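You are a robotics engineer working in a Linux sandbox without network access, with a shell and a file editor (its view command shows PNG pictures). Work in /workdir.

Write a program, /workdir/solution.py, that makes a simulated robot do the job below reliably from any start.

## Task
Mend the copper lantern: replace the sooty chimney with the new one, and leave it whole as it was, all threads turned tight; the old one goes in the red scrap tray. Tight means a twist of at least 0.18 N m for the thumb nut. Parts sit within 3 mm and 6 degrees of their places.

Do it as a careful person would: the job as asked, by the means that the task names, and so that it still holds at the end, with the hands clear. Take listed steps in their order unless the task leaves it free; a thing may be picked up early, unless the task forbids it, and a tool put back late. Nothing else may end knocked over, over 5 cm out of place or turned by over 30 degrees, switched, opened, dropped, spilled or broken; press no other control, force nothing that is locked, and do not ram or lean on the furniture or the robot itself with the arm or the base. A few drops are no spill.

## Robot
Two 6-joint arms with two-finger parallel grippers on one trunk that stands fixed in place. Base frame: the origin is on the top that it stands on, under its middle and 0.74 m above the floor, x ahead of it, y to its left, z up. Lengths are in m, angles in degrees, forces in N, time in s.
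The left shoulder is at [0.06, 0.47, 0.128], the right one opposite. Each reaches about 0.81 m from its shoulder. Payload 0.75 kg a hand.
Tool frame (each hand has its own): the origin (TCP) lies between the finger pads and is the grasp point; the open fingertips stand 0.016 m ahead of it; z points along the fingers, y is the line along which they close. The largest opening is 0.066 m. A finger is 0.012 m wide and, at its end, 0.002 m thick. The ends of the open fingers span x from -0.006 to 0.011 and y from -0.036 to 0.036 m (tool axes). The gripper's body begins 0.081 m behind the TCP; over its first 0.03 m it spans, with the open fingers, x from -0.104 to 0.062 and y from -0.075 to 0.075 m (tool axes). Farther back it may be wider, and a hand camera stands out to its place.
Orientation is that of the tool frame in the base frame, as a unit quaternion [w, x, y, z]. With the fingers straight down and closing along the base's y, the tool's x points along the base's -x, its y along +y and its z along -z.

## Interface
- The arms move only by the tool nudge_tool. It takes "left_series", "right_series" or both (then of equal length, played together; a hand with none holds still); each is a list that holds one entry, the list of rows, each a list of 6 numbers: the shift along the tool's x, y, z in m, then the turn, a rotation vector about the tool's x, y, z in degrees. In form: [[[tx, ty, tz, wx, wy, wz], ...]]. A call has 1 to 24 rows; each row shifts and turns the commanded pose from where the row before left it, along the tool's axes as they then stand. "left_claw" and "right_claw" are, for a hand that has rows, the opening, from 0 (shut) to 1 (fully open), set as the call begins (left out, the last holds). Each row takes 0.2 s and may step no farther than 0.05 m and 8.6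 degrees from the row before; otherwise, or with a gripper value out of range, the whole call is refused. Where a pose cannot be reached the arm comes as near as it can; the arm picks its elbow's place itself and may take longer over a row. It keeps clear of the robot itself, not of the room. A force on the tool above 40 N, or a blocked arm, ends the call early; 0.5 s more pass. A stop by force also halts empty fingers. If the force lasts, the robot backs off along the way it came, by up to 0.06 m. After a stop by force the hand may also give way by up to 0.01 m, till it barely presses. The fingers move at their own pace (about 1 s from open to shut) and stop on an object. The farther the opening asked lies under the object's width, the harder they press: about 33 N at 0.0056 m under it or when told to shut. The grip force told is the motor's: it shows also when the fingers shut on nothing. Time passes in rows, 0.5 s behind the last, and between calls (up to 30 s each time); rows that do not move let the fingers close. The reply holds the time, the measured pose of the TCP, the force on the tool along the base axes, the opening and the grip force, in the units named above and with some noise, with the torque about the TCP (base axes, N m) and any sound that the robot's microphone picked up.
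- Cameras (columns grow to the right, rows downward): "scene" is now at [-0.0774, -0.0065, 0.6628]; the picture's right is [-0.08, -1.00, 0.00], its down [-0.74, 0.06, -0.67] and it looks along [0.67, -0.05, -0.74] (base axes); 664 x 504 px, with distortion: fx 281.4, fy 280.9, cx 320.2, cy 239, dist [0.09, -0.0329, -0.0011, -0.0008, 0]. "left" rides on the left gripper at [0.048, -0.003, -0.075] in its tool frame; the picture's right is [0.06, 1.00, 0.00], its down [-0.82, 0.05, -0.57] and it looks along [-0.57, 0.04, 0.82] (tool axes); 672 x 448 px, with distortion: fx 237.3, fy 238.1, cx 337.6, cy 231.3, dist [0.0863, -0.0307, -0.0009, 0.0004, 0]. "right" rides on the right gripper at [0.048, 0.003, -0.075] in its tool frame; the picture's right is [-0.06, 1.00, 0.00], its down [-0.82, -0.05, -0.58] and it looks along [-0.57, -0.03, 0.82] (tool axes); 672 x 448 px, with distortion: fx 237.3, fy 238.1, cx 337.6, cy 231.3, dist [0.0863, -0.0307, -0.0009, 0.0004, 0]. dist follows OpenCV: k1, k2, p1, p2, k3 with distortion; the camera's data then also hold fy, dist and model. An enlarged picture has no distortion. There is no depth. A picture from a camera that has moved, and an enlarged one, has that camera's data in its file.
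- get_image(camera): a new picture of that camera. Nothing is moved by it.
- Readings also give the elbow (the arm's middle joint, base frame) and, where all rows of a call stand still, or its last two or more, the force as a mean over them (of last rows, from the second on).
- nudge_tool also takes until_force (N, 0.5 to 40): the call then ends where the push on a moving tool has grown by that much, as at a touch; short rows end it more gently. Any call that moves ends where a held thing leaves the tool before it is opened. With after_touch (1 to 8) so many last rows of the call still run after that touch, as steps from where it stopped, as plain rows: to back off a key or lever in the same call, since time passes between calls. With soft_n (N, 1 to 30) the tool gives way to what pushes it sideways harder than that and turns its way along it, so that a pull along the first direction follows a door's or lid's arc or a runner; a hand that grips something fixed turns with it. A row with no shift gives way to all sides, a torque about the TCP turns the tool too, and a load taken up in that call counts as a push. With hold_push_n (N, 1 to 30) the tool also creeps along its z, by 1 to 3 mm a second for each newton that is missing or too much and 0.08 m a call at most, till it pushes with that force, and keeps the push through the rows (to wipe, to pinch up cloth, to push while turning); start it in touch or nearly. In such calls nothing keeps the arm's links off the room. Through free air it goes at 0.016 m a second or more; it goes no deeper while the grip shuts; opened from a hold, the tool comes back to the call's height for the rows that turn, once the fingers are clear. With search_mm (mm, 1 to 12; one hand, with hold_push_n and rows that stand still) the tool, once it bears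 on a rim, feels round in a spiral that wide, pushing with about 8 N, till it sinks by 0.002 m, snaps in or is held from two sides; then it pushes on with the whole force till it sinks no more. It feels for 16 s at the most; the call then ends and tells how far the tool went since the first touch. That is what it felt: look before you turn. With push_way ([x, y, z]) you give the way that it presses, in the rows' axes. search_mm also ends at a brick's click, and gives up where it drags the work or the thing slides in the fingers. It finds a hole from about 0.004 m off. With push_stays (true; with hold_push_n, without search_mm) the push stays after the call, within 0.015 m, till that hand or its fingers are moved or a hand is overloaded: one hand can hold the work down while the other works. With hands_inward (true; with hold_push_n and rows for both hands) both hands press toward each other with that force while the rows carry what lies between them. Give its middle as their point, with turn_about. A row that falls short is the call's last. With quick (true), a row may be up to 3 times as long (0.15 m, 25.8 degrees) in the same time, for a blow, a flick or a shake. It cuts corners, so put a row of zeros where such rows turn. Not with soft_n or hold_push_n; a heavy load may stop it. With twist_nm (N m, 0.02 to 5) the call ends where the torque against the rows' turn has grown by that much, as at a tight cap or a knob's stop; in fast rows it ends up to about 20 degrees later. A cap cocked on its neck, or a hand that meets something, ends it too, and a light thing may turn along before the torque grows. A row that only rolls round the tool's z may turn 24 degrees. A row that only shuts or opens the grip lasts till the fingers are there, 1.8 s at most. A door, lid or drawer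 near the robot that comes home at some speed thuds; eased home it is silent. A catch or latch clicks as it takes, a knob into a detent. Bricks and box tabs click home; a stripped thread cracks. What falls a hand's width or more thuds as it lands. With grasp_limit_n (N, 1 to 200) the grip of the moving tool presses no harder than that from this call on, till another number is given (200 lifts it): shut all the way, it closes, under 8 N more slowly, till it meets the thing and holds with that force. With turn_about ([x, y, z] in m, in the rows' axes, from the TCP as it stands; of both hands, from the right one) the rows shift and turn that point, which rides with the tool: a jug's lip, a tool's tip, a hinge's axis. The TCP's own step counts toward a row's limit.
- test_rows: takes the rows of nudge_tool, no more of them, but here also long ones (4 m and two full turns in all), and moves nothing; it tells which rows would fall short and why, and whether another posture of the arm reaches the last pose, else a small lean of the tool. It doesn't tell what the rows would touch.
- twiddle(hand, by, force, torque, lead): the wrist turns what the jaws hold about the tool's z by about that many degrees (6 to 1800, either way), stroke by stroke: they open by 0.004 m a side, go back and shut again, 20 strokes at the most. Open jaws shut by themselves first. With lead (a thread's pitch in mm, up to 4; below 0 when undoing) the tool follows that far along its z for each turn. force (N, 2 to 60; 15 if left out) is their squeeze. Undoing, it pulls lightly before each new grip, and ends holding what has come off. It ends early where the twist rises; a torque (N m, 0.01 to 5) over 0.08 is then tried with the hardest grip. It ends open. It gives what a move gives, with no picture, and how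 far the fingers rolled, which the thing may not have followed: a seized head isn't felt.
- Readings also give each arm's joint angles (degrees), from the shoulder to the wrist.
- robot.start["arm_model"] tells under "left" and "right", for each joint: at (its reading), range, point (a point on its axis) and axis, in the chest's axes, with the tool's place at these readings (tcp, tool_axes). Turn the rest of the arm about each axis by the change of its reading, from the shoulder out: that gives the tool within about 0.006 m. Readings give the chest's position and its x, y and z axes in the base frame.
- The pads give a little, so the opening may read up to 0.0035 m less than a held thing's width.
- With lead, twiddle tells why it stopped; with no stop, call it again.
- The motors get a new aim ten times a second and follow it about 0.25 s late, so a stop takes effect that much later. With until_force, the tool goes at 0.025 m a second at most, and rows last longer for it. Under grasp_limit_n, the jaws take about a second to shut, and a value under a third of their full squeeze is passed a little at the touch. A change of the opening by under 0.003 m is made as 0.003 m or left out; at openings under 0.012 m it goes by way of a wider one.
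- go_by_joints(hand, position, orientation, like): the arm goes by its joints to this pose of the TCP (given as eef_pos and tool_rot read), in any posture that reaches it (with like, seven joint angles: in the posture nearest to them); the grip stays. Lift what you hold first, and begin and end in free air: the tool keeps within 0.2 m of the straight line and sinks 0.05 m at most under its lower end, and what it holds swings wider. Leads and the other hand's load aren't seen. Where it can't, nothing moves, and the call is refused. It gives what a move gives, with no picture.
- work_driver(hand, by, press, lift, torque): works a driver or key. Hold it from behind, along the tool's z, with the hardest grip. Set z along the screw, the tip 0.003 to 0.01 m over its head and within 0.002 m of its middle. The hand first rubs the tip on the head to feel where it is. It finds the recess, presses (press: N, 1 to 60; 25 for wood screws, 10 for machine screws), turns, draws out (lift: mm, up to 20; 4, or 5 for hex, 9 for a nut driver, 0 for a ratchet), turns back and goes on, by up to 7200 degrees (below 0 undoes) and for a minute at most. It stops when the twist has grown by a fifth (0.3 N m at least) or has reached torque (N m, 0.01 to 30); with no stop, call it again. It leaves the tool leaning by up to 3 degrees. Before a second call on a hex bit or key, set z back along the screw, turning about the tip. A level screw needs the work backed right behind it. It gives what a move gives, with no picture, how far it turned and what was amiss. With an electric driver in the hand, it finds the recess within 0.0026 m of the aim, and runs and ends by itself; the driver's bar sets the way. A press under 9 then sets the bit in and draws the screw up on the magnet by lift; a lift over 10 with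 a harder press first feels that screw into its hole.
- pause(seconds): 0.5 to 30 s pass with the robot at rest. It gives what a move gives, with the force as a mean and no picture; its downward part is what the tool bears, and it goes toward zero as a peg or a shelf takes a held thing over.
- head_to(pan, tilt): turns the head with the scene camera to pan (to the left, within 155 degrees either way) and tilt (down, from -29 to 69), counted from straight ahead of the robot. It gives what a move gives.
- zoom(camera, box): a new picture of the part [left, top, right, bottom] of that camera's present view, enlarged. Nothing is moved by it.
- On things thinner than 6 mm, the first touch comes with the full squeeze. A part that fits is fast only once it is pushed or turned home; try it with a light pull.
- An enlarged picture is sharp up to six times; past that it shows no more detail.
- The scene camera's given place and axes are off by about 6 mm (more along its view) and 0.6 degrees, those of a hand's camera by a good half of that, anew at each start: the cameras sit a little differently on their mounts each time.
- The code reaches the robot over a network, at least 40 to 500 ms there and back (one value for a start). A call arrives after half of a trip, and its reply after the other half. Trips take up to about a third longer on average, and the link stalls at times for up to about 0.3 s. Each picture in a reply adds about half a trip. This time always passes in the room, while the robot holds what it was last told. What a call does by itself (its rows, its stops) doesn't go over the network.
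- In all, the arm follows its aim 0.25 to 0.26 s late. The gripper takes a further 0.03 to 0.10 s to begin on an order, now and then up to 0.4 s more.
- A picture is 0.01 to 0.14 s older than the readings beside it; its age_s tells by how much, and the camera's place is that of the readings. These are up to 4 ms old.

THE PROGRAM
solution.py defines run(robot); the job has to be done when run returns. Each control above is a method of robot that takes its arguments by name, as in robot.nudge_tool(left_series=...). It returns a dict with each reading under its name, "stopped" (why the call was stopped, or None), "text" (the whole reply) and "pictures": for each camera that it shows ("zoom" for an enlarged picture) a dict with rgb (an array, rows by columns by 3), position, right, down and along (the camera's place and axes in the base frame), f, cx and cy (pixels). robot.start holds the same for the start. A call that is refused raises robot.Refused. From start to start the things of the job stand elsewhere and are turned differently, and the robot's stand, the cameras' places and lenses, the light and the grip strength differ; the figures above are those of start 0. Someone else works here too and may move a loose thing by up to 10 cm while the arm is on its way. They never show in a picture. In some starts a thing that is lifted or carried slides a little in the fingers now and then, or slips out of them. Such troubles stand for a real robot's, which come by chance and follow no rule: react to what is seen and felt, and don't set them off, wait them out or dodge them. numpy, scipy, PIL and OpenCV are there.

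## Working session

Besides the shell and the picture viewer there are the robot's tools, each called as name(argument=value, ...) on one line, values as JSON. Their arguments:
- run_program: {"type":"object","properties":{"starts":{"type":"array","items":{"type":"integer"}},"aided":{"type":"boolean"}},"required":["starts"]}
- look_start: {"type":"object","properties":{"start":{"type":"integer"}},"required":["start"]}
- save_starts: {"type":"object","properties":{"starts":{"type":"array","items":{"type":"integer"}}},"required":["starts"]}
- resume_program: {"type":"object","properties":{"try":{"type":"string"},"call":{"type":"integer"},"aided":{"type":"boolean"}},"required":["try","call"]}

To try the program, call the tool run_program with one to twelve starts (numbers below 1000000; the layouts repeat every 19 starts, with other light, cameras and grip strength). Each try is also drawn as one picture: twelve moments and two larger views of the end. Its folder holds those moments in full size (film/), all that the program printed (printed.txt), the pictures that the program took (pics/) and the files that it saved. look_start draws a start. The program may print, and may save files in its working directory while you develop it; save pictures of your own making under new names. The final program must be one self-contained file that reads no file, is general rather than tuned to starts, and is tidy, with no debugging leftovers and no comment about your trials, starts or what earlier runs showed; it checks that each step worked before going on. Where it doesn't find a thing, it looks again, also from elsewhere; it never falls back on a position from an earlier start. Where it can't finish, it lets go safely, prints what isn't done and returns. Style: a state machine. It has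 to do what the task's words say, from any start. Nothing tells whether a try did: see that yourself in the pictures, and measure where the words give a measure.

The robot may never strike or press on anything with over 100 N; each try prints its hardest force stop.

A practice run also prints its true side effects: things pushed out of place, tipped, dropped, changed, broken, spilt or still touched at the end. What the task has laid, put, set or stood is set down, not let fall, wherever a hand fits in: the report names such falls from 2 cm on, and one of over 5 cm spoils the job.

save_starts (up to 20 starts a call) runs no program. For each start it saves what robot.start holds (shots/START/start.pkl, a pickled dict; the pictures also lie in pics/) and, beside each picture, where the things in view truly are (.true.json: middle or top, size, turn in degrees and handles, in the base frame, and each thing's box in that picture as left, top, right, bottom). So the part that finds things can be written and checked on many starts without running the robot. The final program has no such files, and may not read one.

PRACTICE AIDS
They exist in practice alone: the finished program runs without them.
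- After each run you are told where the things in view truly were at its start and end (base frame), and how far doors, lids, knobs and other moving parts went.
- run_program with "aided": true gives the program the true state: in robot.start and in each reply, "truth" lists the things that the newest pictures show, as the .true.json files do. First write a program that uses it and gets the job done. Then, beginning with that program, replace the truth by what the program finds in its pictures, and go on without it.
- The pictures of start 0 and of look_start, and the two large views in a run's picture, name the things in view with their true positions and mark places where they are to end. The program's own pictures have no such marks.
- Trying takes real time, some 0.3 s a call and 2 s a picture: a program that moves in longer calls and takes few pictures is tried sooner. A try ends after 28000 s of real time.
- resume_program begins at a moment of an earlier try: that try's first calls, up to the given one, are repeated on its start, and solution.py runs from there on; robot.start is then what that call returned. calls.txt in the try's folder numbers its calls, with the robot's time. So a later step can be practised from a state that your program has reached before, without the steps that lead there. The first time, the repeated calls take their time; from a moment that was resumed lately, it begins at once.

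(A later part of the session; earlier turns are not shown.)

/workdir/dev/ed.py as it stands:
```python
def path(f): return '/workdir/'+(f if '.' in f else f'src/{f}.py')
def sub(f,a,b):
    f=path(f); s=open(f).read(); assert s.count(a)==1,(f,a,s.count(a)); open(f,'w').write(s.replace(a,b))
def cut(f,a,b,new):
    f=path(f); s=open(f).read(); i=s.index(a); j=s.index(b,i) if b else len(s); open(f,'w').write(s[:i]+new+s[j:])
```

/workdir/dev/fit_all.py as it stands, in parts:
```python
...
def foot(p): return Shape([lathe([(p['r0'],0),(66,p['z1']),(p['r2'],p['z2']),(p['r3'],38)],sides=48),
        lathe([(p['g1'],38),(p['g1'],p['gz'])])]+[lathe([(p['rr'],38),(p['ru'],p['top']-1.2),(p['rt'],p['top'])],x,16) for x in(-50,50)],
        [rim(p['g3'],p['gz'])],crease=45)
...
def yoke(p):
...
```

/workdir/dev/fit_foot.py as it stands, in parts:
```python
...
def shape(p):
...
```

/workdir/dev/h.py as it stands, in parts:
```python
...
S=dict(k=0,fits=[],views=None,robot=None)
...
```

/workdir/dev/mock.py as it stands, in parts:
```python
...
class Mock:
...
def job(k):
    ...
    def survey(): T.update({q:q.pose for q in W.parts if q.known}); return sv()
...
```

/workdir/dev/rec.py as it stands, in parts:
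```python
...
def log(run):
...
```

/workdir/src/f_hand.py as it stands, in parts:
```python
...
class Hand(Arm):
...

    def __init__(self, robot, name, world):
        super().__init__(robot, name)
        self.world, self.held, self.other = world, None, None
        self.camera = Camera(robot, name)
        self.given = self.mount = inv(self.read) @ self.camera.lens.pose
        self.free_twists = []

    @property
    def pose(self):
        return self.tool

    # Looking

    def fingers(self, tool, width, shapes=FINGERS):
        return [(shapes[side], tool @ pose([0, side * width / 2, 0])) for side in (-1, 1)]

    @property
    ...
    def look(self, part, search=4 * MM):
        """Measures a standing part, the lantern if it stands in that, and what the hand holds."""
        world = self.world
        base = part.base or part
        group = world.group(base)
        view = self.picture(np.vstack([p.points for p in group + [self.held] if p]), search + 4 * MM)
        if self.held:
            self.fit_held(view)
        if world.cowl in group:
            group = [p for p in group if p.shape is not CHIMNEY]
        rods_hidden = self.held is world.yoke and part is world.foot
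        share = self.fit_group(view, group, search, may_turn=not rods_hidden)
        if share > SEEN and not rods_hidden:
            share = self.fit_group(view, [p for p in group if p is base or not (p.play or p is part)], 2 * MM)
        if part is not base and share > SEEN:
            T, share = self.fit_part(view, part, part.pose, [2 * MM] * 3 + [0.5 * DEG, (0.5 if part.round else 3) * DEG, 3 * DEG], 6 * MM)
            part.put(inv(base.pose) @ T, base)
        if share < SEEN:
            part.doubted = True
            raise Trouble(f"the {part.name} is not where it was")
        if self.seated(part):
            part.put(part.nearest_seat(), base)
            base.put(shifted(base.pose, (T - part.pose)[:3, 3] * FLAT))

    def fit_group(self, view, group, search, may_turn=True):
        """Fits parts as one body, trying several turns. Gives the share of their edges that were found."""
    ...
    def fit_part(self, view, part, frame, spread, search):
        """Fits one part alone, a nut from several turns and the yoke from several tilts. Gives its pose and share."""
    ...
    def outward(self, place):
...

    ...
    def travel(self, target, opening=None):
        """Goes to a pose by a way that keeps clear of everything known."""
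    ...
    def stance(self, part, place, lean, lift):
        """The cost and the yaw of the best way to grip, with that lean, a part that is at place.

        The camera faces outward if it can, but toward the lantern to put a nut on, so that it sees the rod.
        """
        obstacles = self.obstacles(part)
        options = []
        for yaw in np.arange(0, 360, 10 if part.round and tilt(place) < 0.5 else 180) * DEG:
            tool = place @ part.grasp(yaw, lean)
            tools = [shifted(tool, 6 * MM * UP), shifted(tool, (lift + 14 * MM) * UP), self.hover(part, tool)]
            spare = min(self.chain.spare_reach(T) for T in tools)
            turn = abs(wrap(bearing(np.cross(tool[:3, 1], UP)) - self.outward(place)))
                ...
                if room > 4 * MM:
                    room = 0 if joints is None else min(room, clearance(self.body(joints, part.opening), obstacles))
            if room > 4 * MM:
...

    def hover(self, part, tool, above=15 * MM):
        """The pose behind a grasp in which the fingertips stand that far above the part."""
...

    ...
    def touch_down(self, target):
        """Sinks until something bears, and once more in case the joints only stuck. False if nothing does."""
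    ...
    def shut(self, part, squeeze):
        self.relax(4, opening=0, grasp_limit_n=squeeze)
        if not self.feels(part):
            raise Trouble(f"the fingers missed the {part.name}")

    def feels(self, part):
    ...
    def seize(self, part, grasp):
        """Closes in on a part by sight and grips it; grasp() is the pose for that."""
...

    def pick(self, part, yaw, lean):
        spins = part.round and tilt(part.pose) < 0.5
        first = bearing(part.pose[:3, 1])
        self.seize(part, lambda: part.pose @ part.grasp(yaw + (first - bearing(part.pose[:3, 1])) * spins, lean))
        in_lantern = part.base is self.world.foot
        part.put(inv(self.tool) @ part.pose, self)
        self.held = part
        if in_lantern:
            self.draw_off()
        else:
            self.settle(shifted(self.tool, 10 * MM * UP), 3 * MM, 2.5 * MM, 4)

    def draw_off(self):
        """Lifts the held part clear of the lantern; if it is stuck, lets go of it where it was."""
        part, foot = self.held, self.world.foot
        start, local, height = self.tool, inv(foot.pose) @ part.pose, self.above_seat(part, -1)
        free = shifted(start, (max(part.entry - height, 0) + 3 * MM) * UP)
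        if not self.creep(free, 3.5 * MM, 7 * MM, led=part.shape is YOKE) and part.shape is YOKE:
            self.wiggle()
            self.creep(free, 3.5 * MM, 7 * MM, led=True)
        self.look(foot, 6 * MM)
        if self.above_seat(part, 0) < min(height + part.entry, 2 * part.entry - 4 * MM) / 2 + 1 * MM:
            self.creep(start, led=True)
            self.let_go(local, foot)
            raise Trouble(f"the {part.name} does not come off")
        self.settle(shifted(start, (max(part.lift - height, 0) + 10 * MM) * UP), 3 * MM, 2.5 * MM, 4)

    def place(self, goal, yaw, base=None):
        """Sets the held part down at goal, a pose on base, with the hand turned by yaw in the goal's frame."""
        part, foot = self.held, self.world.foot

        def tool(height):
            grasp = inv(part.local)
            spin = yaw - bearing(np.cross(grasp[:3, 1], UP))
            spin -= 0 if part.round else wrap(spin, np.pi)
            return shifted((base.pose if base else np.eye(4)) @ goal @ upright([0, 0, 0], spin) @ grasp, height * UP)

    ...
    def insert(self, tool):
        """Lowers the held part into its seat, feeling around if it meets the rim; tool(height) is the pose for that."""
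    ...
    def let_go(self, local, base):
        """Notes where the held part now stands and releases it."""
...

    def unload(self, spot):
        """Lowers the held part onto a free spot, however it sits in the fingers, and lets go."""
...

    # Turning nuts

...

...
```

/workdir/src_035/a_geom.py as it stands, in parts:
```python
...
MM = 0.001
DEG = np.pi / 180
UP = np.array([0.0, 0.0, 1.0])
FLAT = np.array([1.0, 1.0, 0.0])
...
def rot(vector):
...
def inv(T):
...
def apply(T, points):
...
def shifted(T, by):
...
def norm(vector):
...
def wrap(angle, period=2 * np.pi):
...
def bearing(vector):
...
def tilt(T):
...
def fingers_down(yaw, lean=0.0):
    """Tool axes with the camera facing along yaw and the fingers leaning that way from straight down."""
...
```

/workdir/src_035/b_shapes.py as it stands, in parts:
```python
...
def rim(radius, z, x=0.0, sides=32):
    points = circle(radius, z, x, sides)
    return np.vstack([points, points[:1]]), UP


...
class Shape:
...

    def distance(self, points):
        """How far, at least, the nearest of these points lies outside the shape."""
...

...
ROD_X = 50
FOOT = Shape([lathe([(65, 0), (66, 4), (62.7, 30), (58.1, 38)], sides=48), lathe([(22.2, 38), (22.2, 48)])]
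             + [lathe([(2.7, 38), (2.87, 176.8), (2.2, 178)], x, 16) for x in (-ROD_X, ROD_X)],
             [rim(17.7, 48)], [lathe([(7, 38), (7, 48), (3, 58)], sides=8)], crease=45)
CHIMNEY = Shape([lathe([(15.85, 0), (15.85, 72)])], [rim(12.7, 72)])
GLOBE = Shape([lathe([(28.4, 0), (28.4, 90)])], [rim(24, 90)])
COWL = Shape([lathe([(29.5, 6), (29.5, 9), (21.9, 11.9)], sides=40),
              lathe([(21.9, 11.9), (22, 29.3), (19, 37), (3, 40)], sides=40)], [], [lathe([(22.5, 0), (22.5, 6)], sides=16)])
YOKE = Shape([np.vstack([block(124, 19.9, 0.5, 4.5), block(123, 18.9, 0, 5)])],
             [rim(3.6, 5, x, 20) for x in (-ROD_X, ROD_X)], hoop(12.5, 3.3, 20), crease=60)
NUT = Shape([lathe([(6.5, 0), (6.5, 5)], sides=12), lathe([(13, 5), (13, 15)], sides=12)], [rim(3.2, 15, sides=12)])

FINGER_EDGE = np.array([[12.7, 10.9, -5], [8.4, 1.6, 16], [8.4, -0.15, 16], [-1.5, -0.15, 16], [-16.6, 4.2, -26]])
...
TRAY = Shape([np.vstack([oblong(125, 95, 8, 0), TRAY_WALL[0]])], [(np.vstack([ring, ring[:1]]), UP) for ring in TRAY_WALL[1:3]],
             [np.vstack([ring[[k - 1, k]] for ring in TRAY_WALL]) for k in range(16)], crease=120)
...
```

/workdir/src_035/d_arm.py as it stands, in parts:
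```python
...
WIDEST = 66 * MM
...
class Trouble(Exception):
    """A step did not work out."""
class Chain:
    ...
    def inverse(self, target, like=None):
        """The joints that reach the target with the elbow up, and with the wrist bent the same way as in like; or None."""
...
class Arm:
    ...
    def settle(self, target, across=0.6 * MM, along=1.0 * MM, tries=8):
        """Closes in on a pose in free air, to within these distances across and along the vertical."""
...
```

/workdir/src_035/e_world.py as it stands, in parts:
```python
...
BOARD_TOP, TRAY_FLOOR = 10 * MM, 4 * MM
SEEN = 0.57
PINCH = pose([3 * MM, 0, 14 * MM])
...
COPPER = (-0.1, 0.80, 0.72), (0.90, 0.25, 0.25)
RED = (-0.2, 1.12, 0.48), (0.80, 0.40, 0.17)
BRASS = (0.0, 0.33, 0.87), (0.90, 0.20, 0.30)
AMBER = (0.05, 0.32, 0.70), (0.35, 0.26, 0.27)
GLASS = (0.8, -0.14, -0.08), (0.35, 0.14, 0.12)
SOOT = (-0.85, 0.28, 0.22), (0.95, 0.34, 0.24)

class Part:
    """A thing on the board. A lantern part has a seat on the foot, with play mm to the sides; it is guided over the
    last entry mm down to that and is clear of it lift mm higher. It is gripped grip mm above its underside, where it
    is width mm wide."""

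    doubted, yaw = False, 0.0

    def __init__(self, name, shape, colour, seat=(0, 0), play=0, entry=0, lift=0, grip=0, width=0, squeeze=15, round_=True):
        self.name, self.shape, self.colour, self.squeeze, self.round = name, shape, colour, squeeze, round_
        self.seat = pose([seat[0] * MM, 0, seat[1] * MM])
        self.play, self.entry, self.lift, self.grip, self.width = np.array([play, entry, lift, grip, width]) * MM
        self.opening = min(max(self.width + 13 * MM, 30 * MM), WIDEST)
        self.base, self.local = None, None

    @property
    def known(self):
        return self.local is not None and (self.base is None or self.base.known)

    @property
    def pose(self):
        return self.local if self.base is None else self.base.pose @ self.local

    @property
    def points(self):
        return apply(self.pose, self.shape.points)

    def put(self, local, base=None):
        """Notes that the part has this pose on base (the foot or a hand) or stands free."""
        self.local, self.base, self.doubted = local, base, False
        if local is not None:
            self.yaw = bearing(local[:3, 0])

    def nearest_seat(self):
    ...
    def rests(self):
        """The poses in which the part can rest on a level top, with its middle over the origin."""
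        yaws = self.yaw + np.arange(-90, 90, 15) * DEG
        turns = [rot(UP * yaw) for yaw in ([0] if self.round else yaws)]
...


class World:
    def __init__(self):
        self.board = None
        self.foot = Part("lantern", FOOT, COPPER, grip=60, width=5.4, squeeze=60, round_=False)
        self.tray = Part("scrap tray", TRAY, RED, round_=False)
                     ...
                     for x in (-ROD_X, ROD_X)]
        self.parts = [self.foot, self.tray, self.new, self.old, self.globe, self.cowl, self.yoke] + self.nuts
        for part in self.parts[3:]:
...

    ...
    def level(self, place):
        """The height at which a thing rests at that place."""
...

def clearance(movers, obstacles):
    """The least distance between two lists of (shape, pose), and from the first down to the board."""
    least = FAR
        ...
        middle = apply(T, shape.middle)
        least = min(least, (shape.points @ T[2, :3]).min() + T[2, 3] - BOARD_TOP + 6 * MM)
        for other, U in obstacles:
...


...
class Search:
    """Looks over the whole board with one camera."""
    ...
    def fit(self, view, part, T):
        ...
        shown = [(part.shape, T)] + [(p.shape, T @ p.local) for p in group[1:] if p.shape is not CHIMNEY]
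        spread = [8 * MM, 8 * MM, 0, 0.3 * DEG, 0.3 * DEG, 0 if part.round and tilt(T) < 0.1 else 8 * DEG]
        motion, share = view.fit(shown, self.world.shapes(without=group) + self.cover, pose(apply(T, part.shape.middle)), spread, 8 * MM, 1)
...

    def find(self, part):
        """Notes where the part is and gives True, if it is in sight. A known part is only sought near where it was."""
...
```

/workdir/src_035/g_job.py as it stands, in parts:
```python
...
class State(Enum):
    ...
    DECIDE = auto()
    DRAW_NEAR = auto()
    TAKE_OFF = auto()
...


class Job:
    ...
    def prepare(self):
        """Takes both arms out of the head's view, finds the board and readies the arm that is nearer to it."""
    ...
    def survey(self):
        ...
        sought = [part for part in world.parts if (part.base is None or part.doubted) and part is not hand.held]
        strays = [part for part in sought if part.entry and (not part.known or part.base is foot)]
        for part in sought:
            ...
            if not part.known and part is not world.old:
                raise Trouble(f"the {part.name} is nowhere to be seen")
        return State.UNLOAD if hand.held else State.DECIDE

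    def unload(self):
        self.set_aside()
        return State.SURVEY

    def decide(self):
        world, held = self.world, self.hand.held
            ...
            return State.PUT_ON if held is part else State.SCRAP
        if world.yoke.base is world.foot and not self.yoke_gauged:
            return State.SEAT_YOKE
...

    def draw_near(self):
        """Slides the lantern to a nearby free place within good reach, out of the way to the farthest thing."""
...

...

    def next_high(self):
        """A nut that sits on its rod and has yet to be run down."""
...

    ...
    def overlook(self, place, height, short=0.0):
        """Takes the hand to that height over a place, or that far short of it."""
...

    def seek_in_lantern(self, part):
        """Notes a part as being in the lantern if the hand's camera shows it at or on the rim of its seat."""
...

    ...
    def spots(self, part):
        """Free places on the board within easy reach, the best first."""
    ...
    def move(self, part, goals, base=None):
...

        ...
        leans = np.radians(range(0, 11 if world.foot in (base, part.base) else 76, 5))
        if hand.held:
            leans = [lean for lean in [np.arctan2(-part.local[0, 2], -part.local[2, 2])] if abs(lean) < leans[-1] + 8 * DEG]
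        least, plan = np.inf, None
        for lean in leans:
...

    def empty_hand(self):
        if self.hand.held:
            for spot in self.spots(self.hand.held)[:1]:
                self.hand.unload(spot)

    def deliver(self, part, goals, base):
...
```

View /workdir/runs/036_start107/film.png

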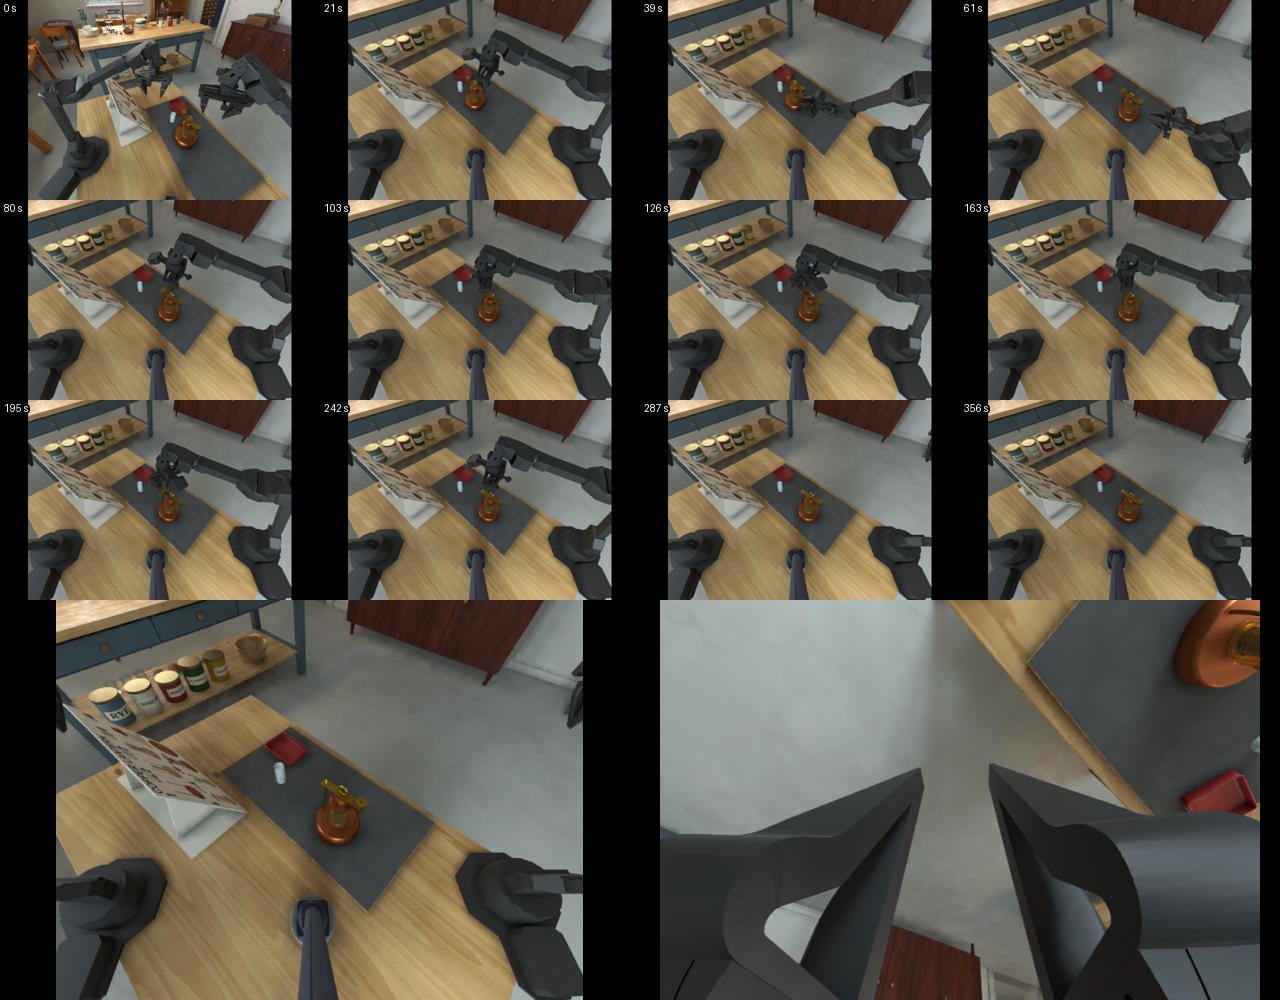

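```bash
cd /workdir && cat dev/dv.py dev/glances.py mont.py lg.sh | head -120; python - <<'E'
import sys; sys.path[:0]=['dev']
from rec import log
for r,n in (('035_start79','yoke'),('035_start88','new chim')):
    L=log(r)
    for name,kw,d in L[::-1]:
        t=d.get('truth'); t=t['things'] if isinstance(t,dict) else t
        x=[x for x in t or [] if n in x['name']]
        if x: print(name,kw,x, {k:(v if k!='x' else 0) for k,v in list(d['pictures'].values())[0].items()}); break
E
ls runs/036_start105/pics | wc -l; ls runs/036_start105/pics | tail -4
```

```text
import sys; sys.path[:0]=['/workdir/src','/workdir/dev']
from c_vision import *
import rec,time
from PIL import Image, ImageDraw
np.set_printoptions(suppress=True,linewidth=200,precision=2)
def rd(d,h):
    q=d[h+'_tool_rot']; return pose(d[h+'_eef_pos'],Rotation.from_quat([q[1],q[2],q[3],q[0]]).as_matrix())
def draw(v,things,others=(),text='',img=None,col=(0,255,0)):
    im=v.rgb.copy() if img is None else img
    p,_=v.edge_points(things,others,spacing=4)
    for u in np.round(v.project(p)).astype(int): im[u[1],u[0]]=col
    if text: cv2.putText(im,text,(3,14),0,0.5,(255,255,0),1)
    return im
def sheet(ims,cols=2,sc=1,fn='/workdir/v/a.png'):
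    ims=[cv2.resize(i,None,fx=sc,fy=sc,interpolation=cv2.INTER_AREA) if sc!=1 else i for i in ims]
    h=max(i.shape[0] for i in ims); w=max(i.shape[1] for i in ims)
    W=np.zeros((h*((len(ims)+cols-1)//cols),w*cols,3),np.uint8)
    for k,i in enumerate(ims): W[h*(k//cols):h*(k//cols)+i.shape[0],w*(k%cols):w*(k%cols)+i.shape[1]]=i
    Image.fromarray(W).save(fn)
import pickle,glob
def views(run):
    run=glob.glob(f'/workdir/runs/{run}*')[0]; f=open(run+'/views.pkl','rb'); V={}
    while True:
        try: d=pickle.load(f)
        except Exception: return V
        V[d['k']]=d
def mk(d,i=-1,moved=True):
    F=d['fits'][i]; P=inv(F['M'])@F['pose'] if moved else F['pose']
    return View(dict(rgb=cv2.imdecode(d['png'],1),f=d['f'],cx=d['centre'][0],cy=d['centre'][1],position=P[:3,3],right=P[:3,0],down=P[:3,1],along=P[:3,2]))
"""Head pictures of each DECIDE with the job's state and the truth."""
import sys; sys.path[:0]=['/workdir/src','/workdir/dev']
import glob,os,pickle,json
from g_job import *
import rec,b_shapes
from PIL import Image
class U(pickle.Unpickler):
    def persistent_load(s,n): return None if n=='robot' else eval(n)
def pictures(run):
    L=rec.log(os.path.basename(run))
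    files=sorted((p for p in glob.glob(run+'/pics/*.png') if not os.path.basename(p).startswith('000')),key=lambda p:int(os.path.basename(p).split('_')[0]))
    P=[(n,kw,dict(p),d.get('truth')) for n,(name,kw,d) in enumerate(L) if n for c,p in d['pictures'].items()]
    return L,{n:(kw,p,t,f) for (n,kw,p,t),f in zip(P,files[len(files)-len(P):])} if len(files)>=len(P) else {}
def glances(pat):
    for run in sorted(glob.glob('/workdir/runs/'+pat)):
        L,P=pictures(run)
        if L[0][2]['time']>1: continue
        for n in sorted(int(os.path.basename(f)[:-3]) for f in glob.glob(run+'/*.st')):
            if n+1 in P and P[n+1][0].get('camera')=='scene':
                kw,p,t,f=P[n+1]
                if abs(json.load(open(f[:-3]+'json'))['f']-p['f'])>0.2: continue
                try: J=U(open(f'{run}/{n}.st','rb')).load()
                except Exception as e: continue
                p['rgb']=np.array(Image.open(f).convert('RGB'))
                v=View(p); v.pose=shifted(v.pose,getattr(J.head,'error',np.zeros(3)))
                yield os.path.basename(run),n,J,v,{x['name']:x for x in (t['things'] if isinstance(t,dict) else t or [])}
import sys
from PIL import Image, ImageDraw
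import os
# usage: mont.py cols scale flip files...
if os.path.exists("/workdir/v/a.png"): os.remove("/workdir/v/a.png")
cols=int(sys.argv[1]); sc=float(sys.argv[2]); flip=int(sys.argv[3]); F=sys.argv[4:]
I=[Image.open(f).convert('RGB') for f in F]
I=[i.rotate(180) if flip and i.size==(672,448) else i for i in I]
I=[i.resize((int(i.width*sc),int(i.height*sc)),Image.LANCZOS) for i in I]
w=max(i.width for i in I); h=max(i.height for i in I)
W=Image.new('RGB',(w*cols,h*((len(I)+cols-1)//cols)))
for k,i in enumerate(I):
    ImageDraw.Draw(i).text((3,3),os.path.basename(F[k])[:-4],fill=(255,255,0)); W.paste(i,(w*(k%cols),h*(k//cols)))
W.save('/workdir/v/a.png')
#!/bin/bash
cat /workdir/runs/$(cd /workdir/runs; ls -d $1* | head -1)/dbg.txt | tr -s ' ' | sed 's/\[ /[/g; s/ \]/]/g'
452
828_zoom.json
828_zoom.png
830_zoom.json
830_zoom.pngTraceback (most recent call last):
  File "<stdin>", line 8, in <module>
IndexError: list index out of range
```

View /workdir/runs/036_start105/film.png

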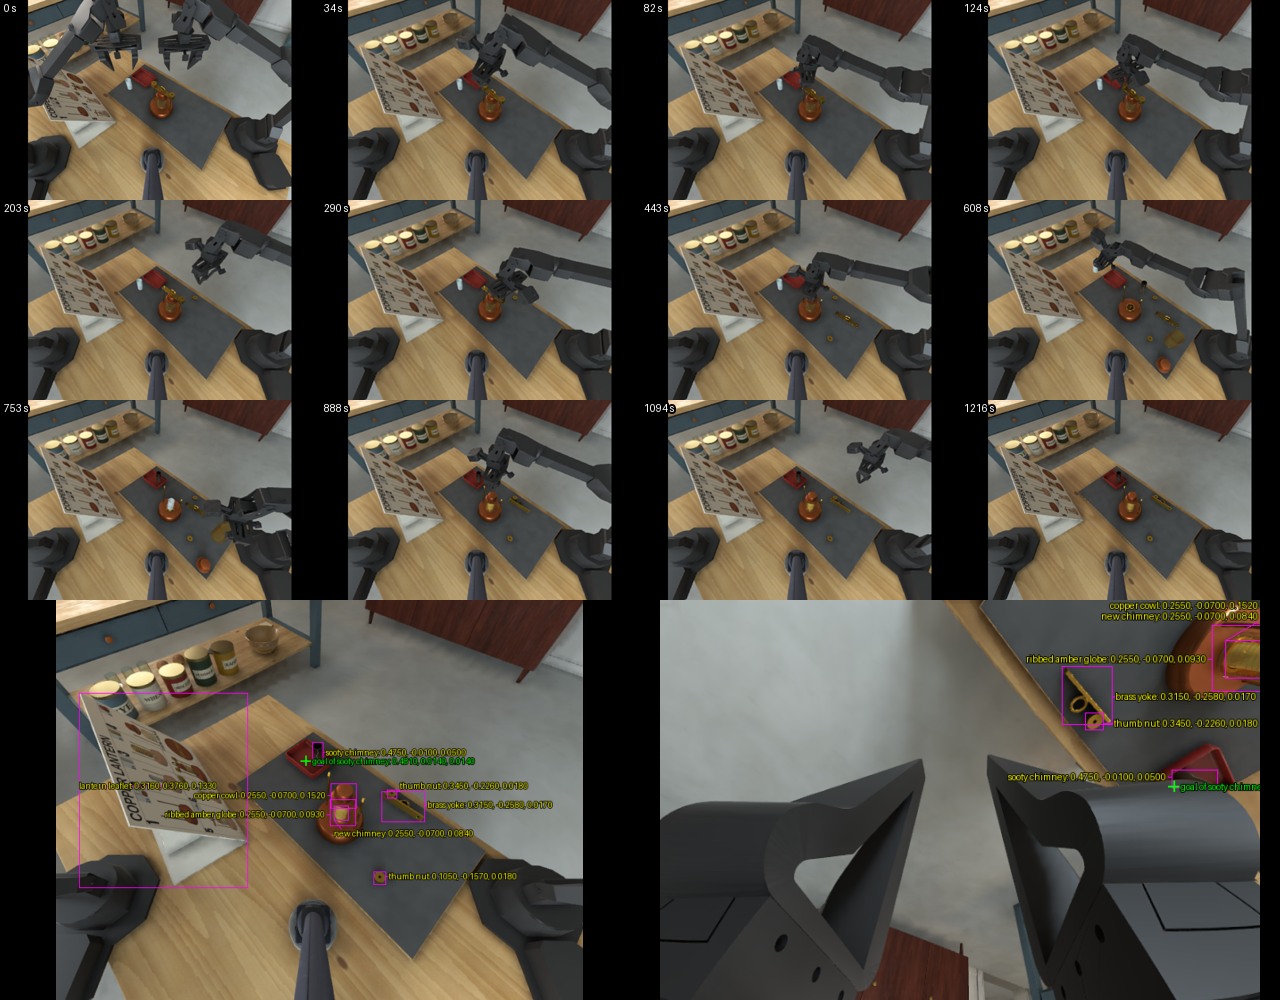

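```bash
cd /workdir; python - <<'E'
import sys; sys.path[:0]=['dev']
from rec import log
for r,n in (('035_start79','yoke'),('035_start88','new chim')):
    L=log(r)
    for name,kw,d in L[::-1]:
        t=d.get('truth'); t=t['things'] if isinstance(t,dict) else t
        x=[x for x in t or [] if n in x['name']]
        if x and d['pictures']: print(name,kw,x, list(d['pictures'].values())[0]); break
print(L[0][2]['arm_model']['right']['range'])
E
python - <<'E'
from PIL import Image; import glob
for f in sorted(glob.glob('/workdir/runs/036_start107/pics/*.png'))[:14]: print(f[-16:],Image.open(f).size,end='; ')
E
```

```text
zoom {'camera': 'right', 'box': [214, 0, 521, 361]} [{'name': 'brass yoke', 'centre': [0.157, -0.136, 0.017], 'size': [0.124, 0.02, 0.035], 'yaw': 106.0, 'tilt': 105, 'foot_top_z': [0.002, 0.031]}] {'position': array([ 0.1013, -0.3873,  0.418 ]), 'right': array([-0.9023,  0.4308, -0.0153]), 'down': array([0.353 , 0.7586, 0.5477]), 'along': array([ 0.2475,  0.4887, -0.8366]), 'f': 308.1, 'cx': 300.1, 'cy': 283.7, 'age_s': 0.017}
zoom {'camera': 'scene', 'box': [194, 142, 490, 412]} [{'name': 'new chimney', 'centre': [0.447, 0.089, 0.039], 'size': [0.032, 0.03, 0.072], 'yaw': -138.0, 'tilt': 65, 'foot_top_z': [0.004, 0.074]}] {'position': array([-8.450e-02,  1.000e-04,  6.528e-01]), 'right': array([ 0.0015, -1.    ,  0.    ]), 'down': array([-0.8191, -0.0012, -0.5737]), 'along': array([ 5.737e-01,  8.000e-04, -8.191e-01]), 'f': 518.9, 'cx': 292.4, 'cy': 182.9, 'age_s': 0.048}
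[[-175.0, 175.0], [-104.0, 70.0], [0.0, 0.0], [2.0, 178.0], [-175.0, 175.0], [-105.0, 126.0], [-175.0, 175.0]]
ics/000_left.png (672, 448); cs/000_right.png (672, 448); cs/000_scene.png (664, 504); cs/005_scene.png (664, 504); ics/007_zoom.png (672, 448); ics/009_zoom.png (664, 504); ics/010_zoom.png (664, 504); ics/011_zoom.png (664, 504); ics/013_zoom.png (664, 504); ics/016_zoom.png (672, 448); ics/017_zoom.png (672, 448); ics/018_zoom.png (664, 504); ics/026_zoom.png (672, 448); ics/028_zoom.png (672, 448); 
```

```bash
cd /workdir && cp -r src src_036 && python - <<'E'
import sys; sys.path.insert(0,'dev')
from ed import *
# shapes
sub('b_shapes','''    return np.vstack([points, points[:1]]), UP
''','''    return np.vstack([points, points[:1]]), UP if z else -UP
''')
sub('b_shapes','[rim(12.7, 72)])','[rim(12.7, z) for z in (0, 72)])')
sub('b_shapes','[rim(24, 90)])','[rim(24, z) for z in (0, 90)])')
sub('b_shapes','''sides=12)], [rim(3.2, 15, sides=12)])''','''sides=12)],
            [rim(3.2, z, sides=12) for z in (0, 15)])''')
sub('b_shapes','''    def distance(self, points):''','''    def resting(self, axes):
        """The pose in which the shape, turned to these axes, touches down with its middle over the origin."""
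        return pose(-axes @ self.middle * FLAT - (np.vstack(self.solids) @ axes[2]).min() * UP, axes)

    def distance(self, points):''')
# parts
cut('e_world','class Part:','    @property\n    def known','''class Part:
    """A thing on the board.

    A lantern part has a seat on the foot, with play mm to the sides; it is guided over the last entry mm down to that
    and is clear of it lift mm higher. Fallen over, it may rest at one of slopes (degrees). grips tells how high on it
    it is gripped and how wide it is there (mm): when it stands, and when it has fallen.
    """

    doubted, fallen, yaw = False, False, 0.0

    def __init__(self, name, shape, colour, seat=(0, 0), play=0, entry=0, lift=0, slopes=(), grips=(), squeeze=15, round_=True):
        self.name, self.shape, self.colour, self.squeeze, self.round = name, shape, colour, squeeze, round_
        self.seat = pose([seat[0] * MM, 0, seat[1] * MM])
        self.play, self.entry, self.lift = play * MM, entry * MM, lift * MM
        self.slopes, self.grips = np.radians(slopes), np.array(grips) * MM
        self.base, self.local = None, None

    @property
    def grip(self):
        return self.grips[int(self.fallen), 0]

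    @property
    def width(self):
        return self.grips[int(self.fallen), 1]

    @property
    def opening(self):
        return min(max(self.width + 13 * MM, 30 * MM), WIDEST)

''')
sub('e_world','''        if local is not None:
            self.yaw = bearing(local[:3, 0])
''','''        if local is not None and not isinstance(base, Arm):
            self.yaw, self.fallen = bearing(local[:3, 0]), base is None and tilt(local) > 20 * DEG
''')
cut('e_world','''        yaws = self.yaw + np.arange(-90''','class World','''        hinge = np.eye(3)[int(self.round)]
        return [self.shape.resting(rot(UP * (self.yaw + turn * DEG)) @ rot(hinge * slope)) for slope in (0, *self.slopes)
                for turn in ([0] if self.round and np.sin(slope) < 0.1 else range(-90, 270 if slope else 90, 15))]


''')
cut('e_world','''        self.foot = Part(''','''        self.parts = [''','''        self.foot = Part("lantern", FOOT, COPPER, grips=[(60, 5.4)], squeeze=60, round_=False)
        self.tray = Part("scrap tray", TRAY, RED, round_=False)
        self.new, self.old = (Part(name, CHIMNEY, colour, (0, 38), play=3, entry=10, lift=26,
                                   slopes=[67, 90], grips=[(58, 30), (36, 30)])
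                              for name, colour in (("new chimney", GLASS), ("sooty chimney", SOOT)))
        self.globe = Part("globe", GLOBE, AMBER, (0, 38), play=2, entry=10, lift=72,
                          slopes=[90], grips=[(70, 57), (45, 57)])
        self.cowl = Part("cowl", COWL, COPPER, (0, 122), play=3.5, entry=6, lift=6,
                         slopes=[110, 170], grips=[(20, 44), (9, 58)])
        self.yoke = Part("yoke", YOKE, BRASS, (0, 162), entry=16, lift=16,
                         slopes=[105], grips=[(3, 20), (20, 31)], squeeze=25, round_=False)
        self.nuts = [Part("thumb nut", NUT, BRASS, (x, 167), entry=11, lift=11,
                          slopes=[38, 90, 180], grips=[(7, 25), (10, 25)], squeeze=25) for x in (-ROD_X, ROD_X)]
''')
sub('e_world','''def clearance(movers, obstacles):
    """The least distance between two lists of (shape, pose), and from the first down to the board."""''',
'''def clearance(movers, obstacles, floor=BOARD_TOP - 6 * MM):
    """The least distance between two lists of (shape, pose), and from the first down to the floor."""''')
sub('e_world','T[2, 3] - BOARD_TOP + 6 * MM)','T[2, 3] - floor)')
sub('e_world','0 if part.round and tilt(T) < 0.1 else 8 * DEG]','0 if part.round and abs(T[2, 2]) > 0.99 else 8 * DEG]')
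# hand
sub('f_hand','''        """Measures a standing part, the lantern if it stands in that, and what the hand holds."""''',
'''        """Measures a part, the lantern if it stands in that, and what the hand holds."""''')
sub('f_hand','''        share = self.fit_group(view, group, search, may_turn=not rods_hidden)
        if share > SEEN and not rods_hidden:
            share = self.fit_group(view, [p for p in group if p is base or not (p.play or p is part)], 2 * MM)
''','''        if part.fallen:
            T, share = self.fit_part(view, part, pose(part.points.mean(0)), [search, search, 2 * MM] + [4 * DEG] * 3, search)
            part.put(T)
        else:
            share = self.fit_group(view, group, search, may_turn=not rods_hidden)
            if share > SEEN and not rods_hidden:
                share = self.fit_group(view, [p for p in group if p is base or not (p.play or p is part)], 2 * MM)
''')
sub('f_hand','''        obstacles = self.obstacles(part)
        options = []
        for yaw in np.arange(0, 360, 10 if part.round and tilt(place) < 0.5 else 180) * DEG:''',
'''        obstacles, floor = self.obstacles(part), self.world.level(place[:3, 3]) - 6 * MM
        options = []
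        for yaw in np.arange(0, 360, 10 if part.round else 180) * DEG:''')
sub('f_hand','clearance(self.body(joints, part.opening), obstacles))','clearance(self.body(joints, part.opening), obstacles, floor))')
sub('f_hand','''    def hover(self''','''    def can_stoop(self, tool, part):
        """Whether the hand has the reach and the room to handle a part low down in that pose."""
        postures = [self.chain.inverse(T) for T in (tool, self.hover(part, tool), shifted(tool, 25 * MM * UP))]
        if any(joints is None or np.any(joints < self.chain.low + 4 * DEG) or np.any(joints > self.chain.high - 4 * DEG)
               for joints in postures):
            return False
        body, obstacles, floor = self.body(postures[0], part.opening), self.obstacles(part), self.world.level(tool[:3, 3])
        return clearance(body[:2], obstacles, floor) > 8 * MM and clearance(body[2:], obstacles, floor) > 1 * MM

    def hover(self''')
cut('f_hand','''    def pick(self''','''    def draw_off''','''    def pick(self, part, yaw, lean):
        first = bearing(part.pose[:3, 1])
        self.lift(part, lambda: part.pose @ part.grasp(yaw + (first - bearing(part.pose[:3, 1])) * part.round, lean))

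    def gather(self, part):
        """Picks up a fallen part across its axis, with the fingers coming from its top as nearly as they can."""
        axis = part.pose[:3, 2]

        def grasp(axes):
            point = apply(part.pose, part.grip * UP)
            point[2] = max(point[2] - 3 * MM, self.world.level(point) + 6.5 * MM)
            return pose(point, rot(np.cross(axis, part.pose[:3, 2])) @ axes) @ inv(PINCH)

        def cost(axes):
            off_axis, lean = np.arccos(np.clip(-axes[:, 2] @ np.array([axis, UP]).T, -1, 1))
            turn = abs(wrap(bearing(np.cross(axes[:, 1], UP)) - self.outward(part.pose)))
            return off_axis + 2 * max(0.0, lean - 30 * DEG) + 2 * abs(axes[2, 1]) + 0.05 * turn

        ways = [part.pose[:3, :3] @ fingers_down(yaw * DEG, lean * DEG)
                for yaw in range(90, 450, 10 if part.round else 180) for lean in range(-180, 180, 5)]
        way = next((axes for axes in sorted(ways, key=cost) if axes[2, 2] < -0.4 and self.can_stoop(grasp(axes), part)), None)
        if way is None:
            raise Trouble(f"the hand cannot get at the fallen {part.name}")
        self.lift(part, lambda: grasp(way))

    def lift(self, part, grasp):
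        self.seize(part, grasp)
        in_lantern = part.base is self.world.foot
        part.put(inv(self.tool) @ part.pose, self)
        self.held = part
        if in_lantern:
            self.draw_off()
        else:
            self.settle(shifted(self.tool, 10 * MM * UP), 3 * MM, 2.5 * MM, 4)

''')
cut('f_hand','''    def unload(self''','''    # Turning nuts''','''    def unload(self, spots):
        """Lowers the held part onto one of these spots, as nearly upright as the hand can hold it there, and lets go."""
        part, options = self.held, []
        for rank, spot in enumerate(spots):
            for turn in np.radians([0, 50, -50, 100, -100, 150, -150]):
                for lean in np.radians(range(-60, 76, 3)):
                    axes = fingers_down(self.outward(spot) + turn, lean) @ part.local[:3, :3]
                    slope = abs(wrap(tilt(axes), np.pi)) if part.shape in (CHIMNEY, GLOBE) else tilt(axes)
                    tool = shifted(part.shape.resting(axes), spot[:3, 3]) @ inv(part.local)
                    options.append((slope + 0.05 * abs(turn) + 0.03 * rank, tool))
        for _, tool in sorted(options, key=lambda option: option[0]):
            if self.can_stoop(tool, part):
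                self.travel(shifted(tool, 20 * MM * UP))
                self.touch_down(shifted(tool, -5 * MM * UP))
                self.let_go(None, None)
                return
        raise Trouble(f"there is no room to set the {part.name} down")

''')
# job
sub('g_job','''    DRAW_NEAR = auto()''','''    STAND_UP = auto()
    DRAW_NEAR = auto()''')
sub('g_job','''        strays = [part for part in sought if part.entry and (not part.known or part.base is foot)]''',
'''        strays = [part for part in sought if part.entry and (part.doubted or not part.known)]''')
sub('g_job','''                raise Trouble(f"the {part.name} is nowhere to be seen")
        return State.UNLOAD if hand.held else State.DECIDE
''','''                raise Trouble(f"the {part.name} is nowhere to be seen")
        if hand.held:
            return State.UNLOAD
        for part in strays:
            if part.known and part.base is None:
                self.examine(part)
        return State.DECIDE
''')
sub('g_job','''        if world.yoke.base is world.foot and not self.yoke_gauged:''','''        if self.next_fallen():
            return State.STAND_UP
        if world.yoke.base is world.foot and not self.yoke_gauged:''')
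sub('g_job','''    def draw_near(self):''','''    def stand_up(self):
        """Turns a fallen part toward upright and lets it settle; one that lies upside down takes several rounds."""
        part = self.next_fallen()
        self.examine(part)
        if not part.fallen:
            return State.DECIDE
        self.hand.gather(part)
        self.empty_hand()
        return State.SURVEY

    def draw_near(self):''')
sub('g_job','''    def next_high(self):''','''    def next_fallen(self):
        world = self.world
        return next((p for p in world.parts if p.known and p.fallen and not (p is world.old and world.scrapped)), None)

    def next_high(self):''')
sub('g_job','''    def seek_in_lantern(self''','''    def examine(self, part):
        """Looks from close by at how a loose part lies."""
        hand = self.hand
        self.overlook(part.points.mean(0) * FLAT, 0.245, 0.09)
        Search(self.world, hand, hand.fingers(hand.tool, hand.width)).find(part)

    def seek_in_lantern(self''')
sub('g_job','''            for spot in self.spots(self.hand.held)[:1]:
                self.hand.unload(spot)
''','''            self.hand.unload(self.spots(self.hand.held)[:5])
''')
sub('g_job','''        if hand.held:
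            leans = [lean for lean in [np.arctan2(-part.local[0, 2], -part.local[2, 2])] if abs(lean) < leans[-1] + 8 * DEG]
''','''        if part.fallen:
            return False
        if hand.held:
            leans = [lean for lean in [np.arctan2(-part.local[0, 2], -part.local[2, 2])] if abs(lean) < leans[-1] + 8 * DEG]
''')
sub('f_hand','''        if not self.feels(part):
            raise Trouble(f"the fingers missed''','''        if not self.feels(part):
            part.doubted = part.base is None
            raise Trouble(f"the fingers missed''')
E
grep -n "\.lift\b" src/f_hand.py | head -20
```

```text
339:        self.lift(part, lambda: part.pose @ part.grasp(yaw + (first - bearing(part.pose[:3, 1])) * part.round, lean))
360:        self.lift(part, lambda: grasp(way))
385:        self.settle(shifted(start, (max(part.lift - height, 0) + 10 * MM) * UP), 3 * MM, 2.5 * MM, 4)
401:        self.travel(tool((part.lift if base else 0) + 14 * MM))
407:            self.settle(tool(part.lift + 8 * MM), 4 * MM, 7 * MM, 2)
418:        self.travel(tool(part.lift + 14 * MM))
420:        if part.lift > part.entry:
421:            self.settle(tool(part.lift + 5 * MM), 1.2 * MM, 3 * MM, 4)
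448:        above = tool(yoke.lift + 14 * MM)
451:        self.sweep(self.joints_for(tool(yoke.lift + 12 * MM)))
501:        rise = min(0.25 - self.tool[2, 3], 40 * MM + (self.held.lift if self.held else 0))
```

```bash
cd /workdir && sed -i 's/self\.lift(part/self.pick_up(part/; s/def lift(self, part, grasp)/def pick_up(self, part, grasp)/' src/f_hand.py && cat > dev/mk_fallen.py <<'E'
import sys; sys.path[:0]=['/workdir/dev']
from mock import *
import io
rng=np.random.default_rng(int(sys.argv[1]))
h.S['robot']=Mock(); h.S['views']=None
for name,slope in [('new',90),('new',90),('globe',90),('cowl',110),('cowl',170),('yoke',105),('yoke',105),('yoke',105),('nut',38),('nut',90),('nut',180),('nut',180)]:
    J=job(7); W=J.world; H=J.hand; so=sys.stdout; sys.stdout=b=io.StringIO(); t=time.time(); e=''
    J.prepare(); J.survey()
    p=W.nuts[0] if name=='nut' else getattr(W,name)
    while True:
        c=apply(W.board,[rng.uniform(-.3,.2),rng.uniform(-.15,.22),0])
        if norm((c-W.foot.pose[:3,3])[:2])>.07+p.shape.radius: break
    yaw=rng.uniform(-np.pi,np.pi)
    p.put(shifted(p.shape.resting(rot(UP*yaw)@rot(np.eye(3)[int(p.round)]*slope*DEG)),c*FLAT+W.level(c)*UP))
    info=f"{name} {slope} at {(c/MM).round()[:2]} lv {W.level(c)} reach {norm((c-H.chain.shoulder)[:2]):.2f} top {wrap(bearing(p.pose[:3,2])-H.outward(p.pose))/DEG:.0f}"
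    def lg(local,base): 
        global info; info+=f" -> lean {np.arccos(-H.tool[2,2])/DEG:.0f} q {(H.joints[3:]/DEG).round()} tilt {tilt(H.held.pose)/DEG:.0f}"; Hand.let_go(H,local,base)
    H.let_go=lg; t=time.time()
    try:
        H.gather(p); info+=f" pick lean {np.arccos(-H.tool[2,2])/DEG:.0f} side {np.arcsin(H.tool[2,1])/DEG:.0f} q {(H.joints[3:]/DEG).round()}"; J.empty_hand()
    except Trouble as x: e=str(x)
    except Exception: e=traceback.format_exc()[-700:]
    sys.stdout=so; print(info,e,f'{time.time()-t:.0f}s',[l for l in b.getvalue().split('\n') if l.startswith(('JUMP','STRAI'))][1:])
E
python dev/mk_fallen.py 0 > /tmp/a.txt 2>&1 & python dev/mk_fallen.py 1 > /tmp/b.txt 2>&1; wait; cat /tmp/a.txt /tmp/b.txt | tr -s ' ' | cut -c1-260
```

```text
new 90 at [ 187. -399.] lv 0.01 reach 0.15 top 98 pick lean 30 side -0 q [-25. 67. 144.] -> lean 51 q [ 28. 105. 32.] tilt 9 4s []
new 90 at [341. 64.] lv 0.01 reach 0.60 top 22 the hand cannot get at the fallen new chimney 2s []
globe 90 at [125. 19.] lv 0.0 reach 0.49 top 34 pick lean 20 side -0 q [ -9. 99. -27.] -> lean 69 q [-87. 67. 148.] tilt 1 9s []
cowl 110 at [ -46. -192.] lv 0.01 reach 0.30 top 85 pick lean 30 side 0 q [-29. 68. -49.] -> lean 57 q [ -0. -34. -0.] tilt 23 6s []
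cowl 170 at [ 389. -114.] lv 0.01 reach 0.49 top 84 there is no room for the hand 0s []
yoke 105 at [ 319. -261.] lv 0.01 reach 0.33 top 99 pick lean 30 side -0 q [-34. 60. 123.] -> lean 45 q [-0. 99. -0.] tilt 30 5s []
yoke 105 at [273. 192.] lv 0.0 reach 0.70 top -97 the hand cannot get at the fallen yoke 0s []
yoke 105 at [ 279. -245.] lv 0.01 reach 0.31 top -59 pick lean 30 side -0 q [20. 76. 33.] -> lean 60 q [ 78. 62. -153.] tilt 15 6s []
nut 38 at [116. -13.] lv 0.0 reach 0.46 top 74 pick lean 3 side -0 q [ -3. 65. 109.] -> lean 36 q [-0. 99. -0.] tilt 1 14s []
nut 90 at [ 154. -141.] lv 0.01 reach 0.34 top -139 pick lean 30 side 0 q [ 45. 37. -92.] -> lean 42 q [ -0. 106. -0.] tilt 18 10s []
nut 180 at [ 83. -46.] lv 0.0 reach 0.42 top 175 pick lean 30 side -0 q [ 12. 16. -17.] -> lean 42 q [ -0. 107. -0.] tilt 108 10s []
nut 180 at [ 376. -175.] lv 0.01 reach 0.43 top 77 pick lean 30 side -0 q [-7. 18. 10.] -> lean 42 q [ -0. 107. -0.] tilt 108 6s []
new 90 at [110. 12.] lv 0.0 reach 0.48 top 150 pick lean 0 side -0 q [ 0. 68. 32.] -> lean 69 q [ -0. -53. -0.] tilt 159 8s []
new 90 at [431. -0.] lv 0.014 reach 0.60 top -83 pick lean 22 side 10 q [22. 86. 68.] -> lean 69 q [ -0. -53. 0.] tilt 1 7s []
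globe 90 at [ 364. -216.] lv 0.01 reach 0.40 top 57 pick lean 30 side 0 q [-19. 89. -36.] -> lean 60 q [ 0. -31. -0.] tilt 0 6s []
cowl 110 at [377. -59.] lv 0.01 reach 0.52 top -71 pick lean 30 side -0 q [26. 96. 59.] -> lean 57 q [ -0. -34. -0.] tilt 23 7s []
cowl 170 at [ 119. -265.] lv 0.01 reach 0.21 top 179 pick lean 30 side 0 q [-1. 27. 2.] -> lean 48 q [ 26. 103. 31.] tilt 92 5s []
yoke 105 at [ 74. -128.] lv 0.01 reach 0.34 top 106 pick lean 30 side -0 q [-36. 57. 117.] -> lean 45 q [-0. 99. -0.] tilt 30 6s []
yoke 105 at [92. 11.] lv 0.0 reach 0.48 top -10 the hand cannot get at the fallen yoke 0s []
yoke 105 at [ 233. -278.] lv 0.01 reach 0.26 top 33 there is no room for the hand 0s []
nut 38 at [ 329. -205.] lv 0.01 reach 0.38 top -0 pick lean 28 side -0 q [ 0. 92. 0.] -> lean 9 q [ 0. 43. -0.] tilt 1 6s []
nut 90 at [291. 17.] lv 0.01 reach 0.54 top 86 the hand cannot get at the fallen thumb nut 2s []
nut 180 at [ 53. -265.] lv 0.01 reach 0.20 top -107 pick lean 30 side -0 q [ 10. 21. -15.] -> lean 42 q [ -0. 107. -0.] tilt 108 5s []
nut 180 at [ 31. -228.] lv 0.01 reach 0.24 top 30 pick lean 30 side -0 q [ 1. 15. -1.] -> lean 42 q [ -0. 107. -0.] tilt 108 5s []
```

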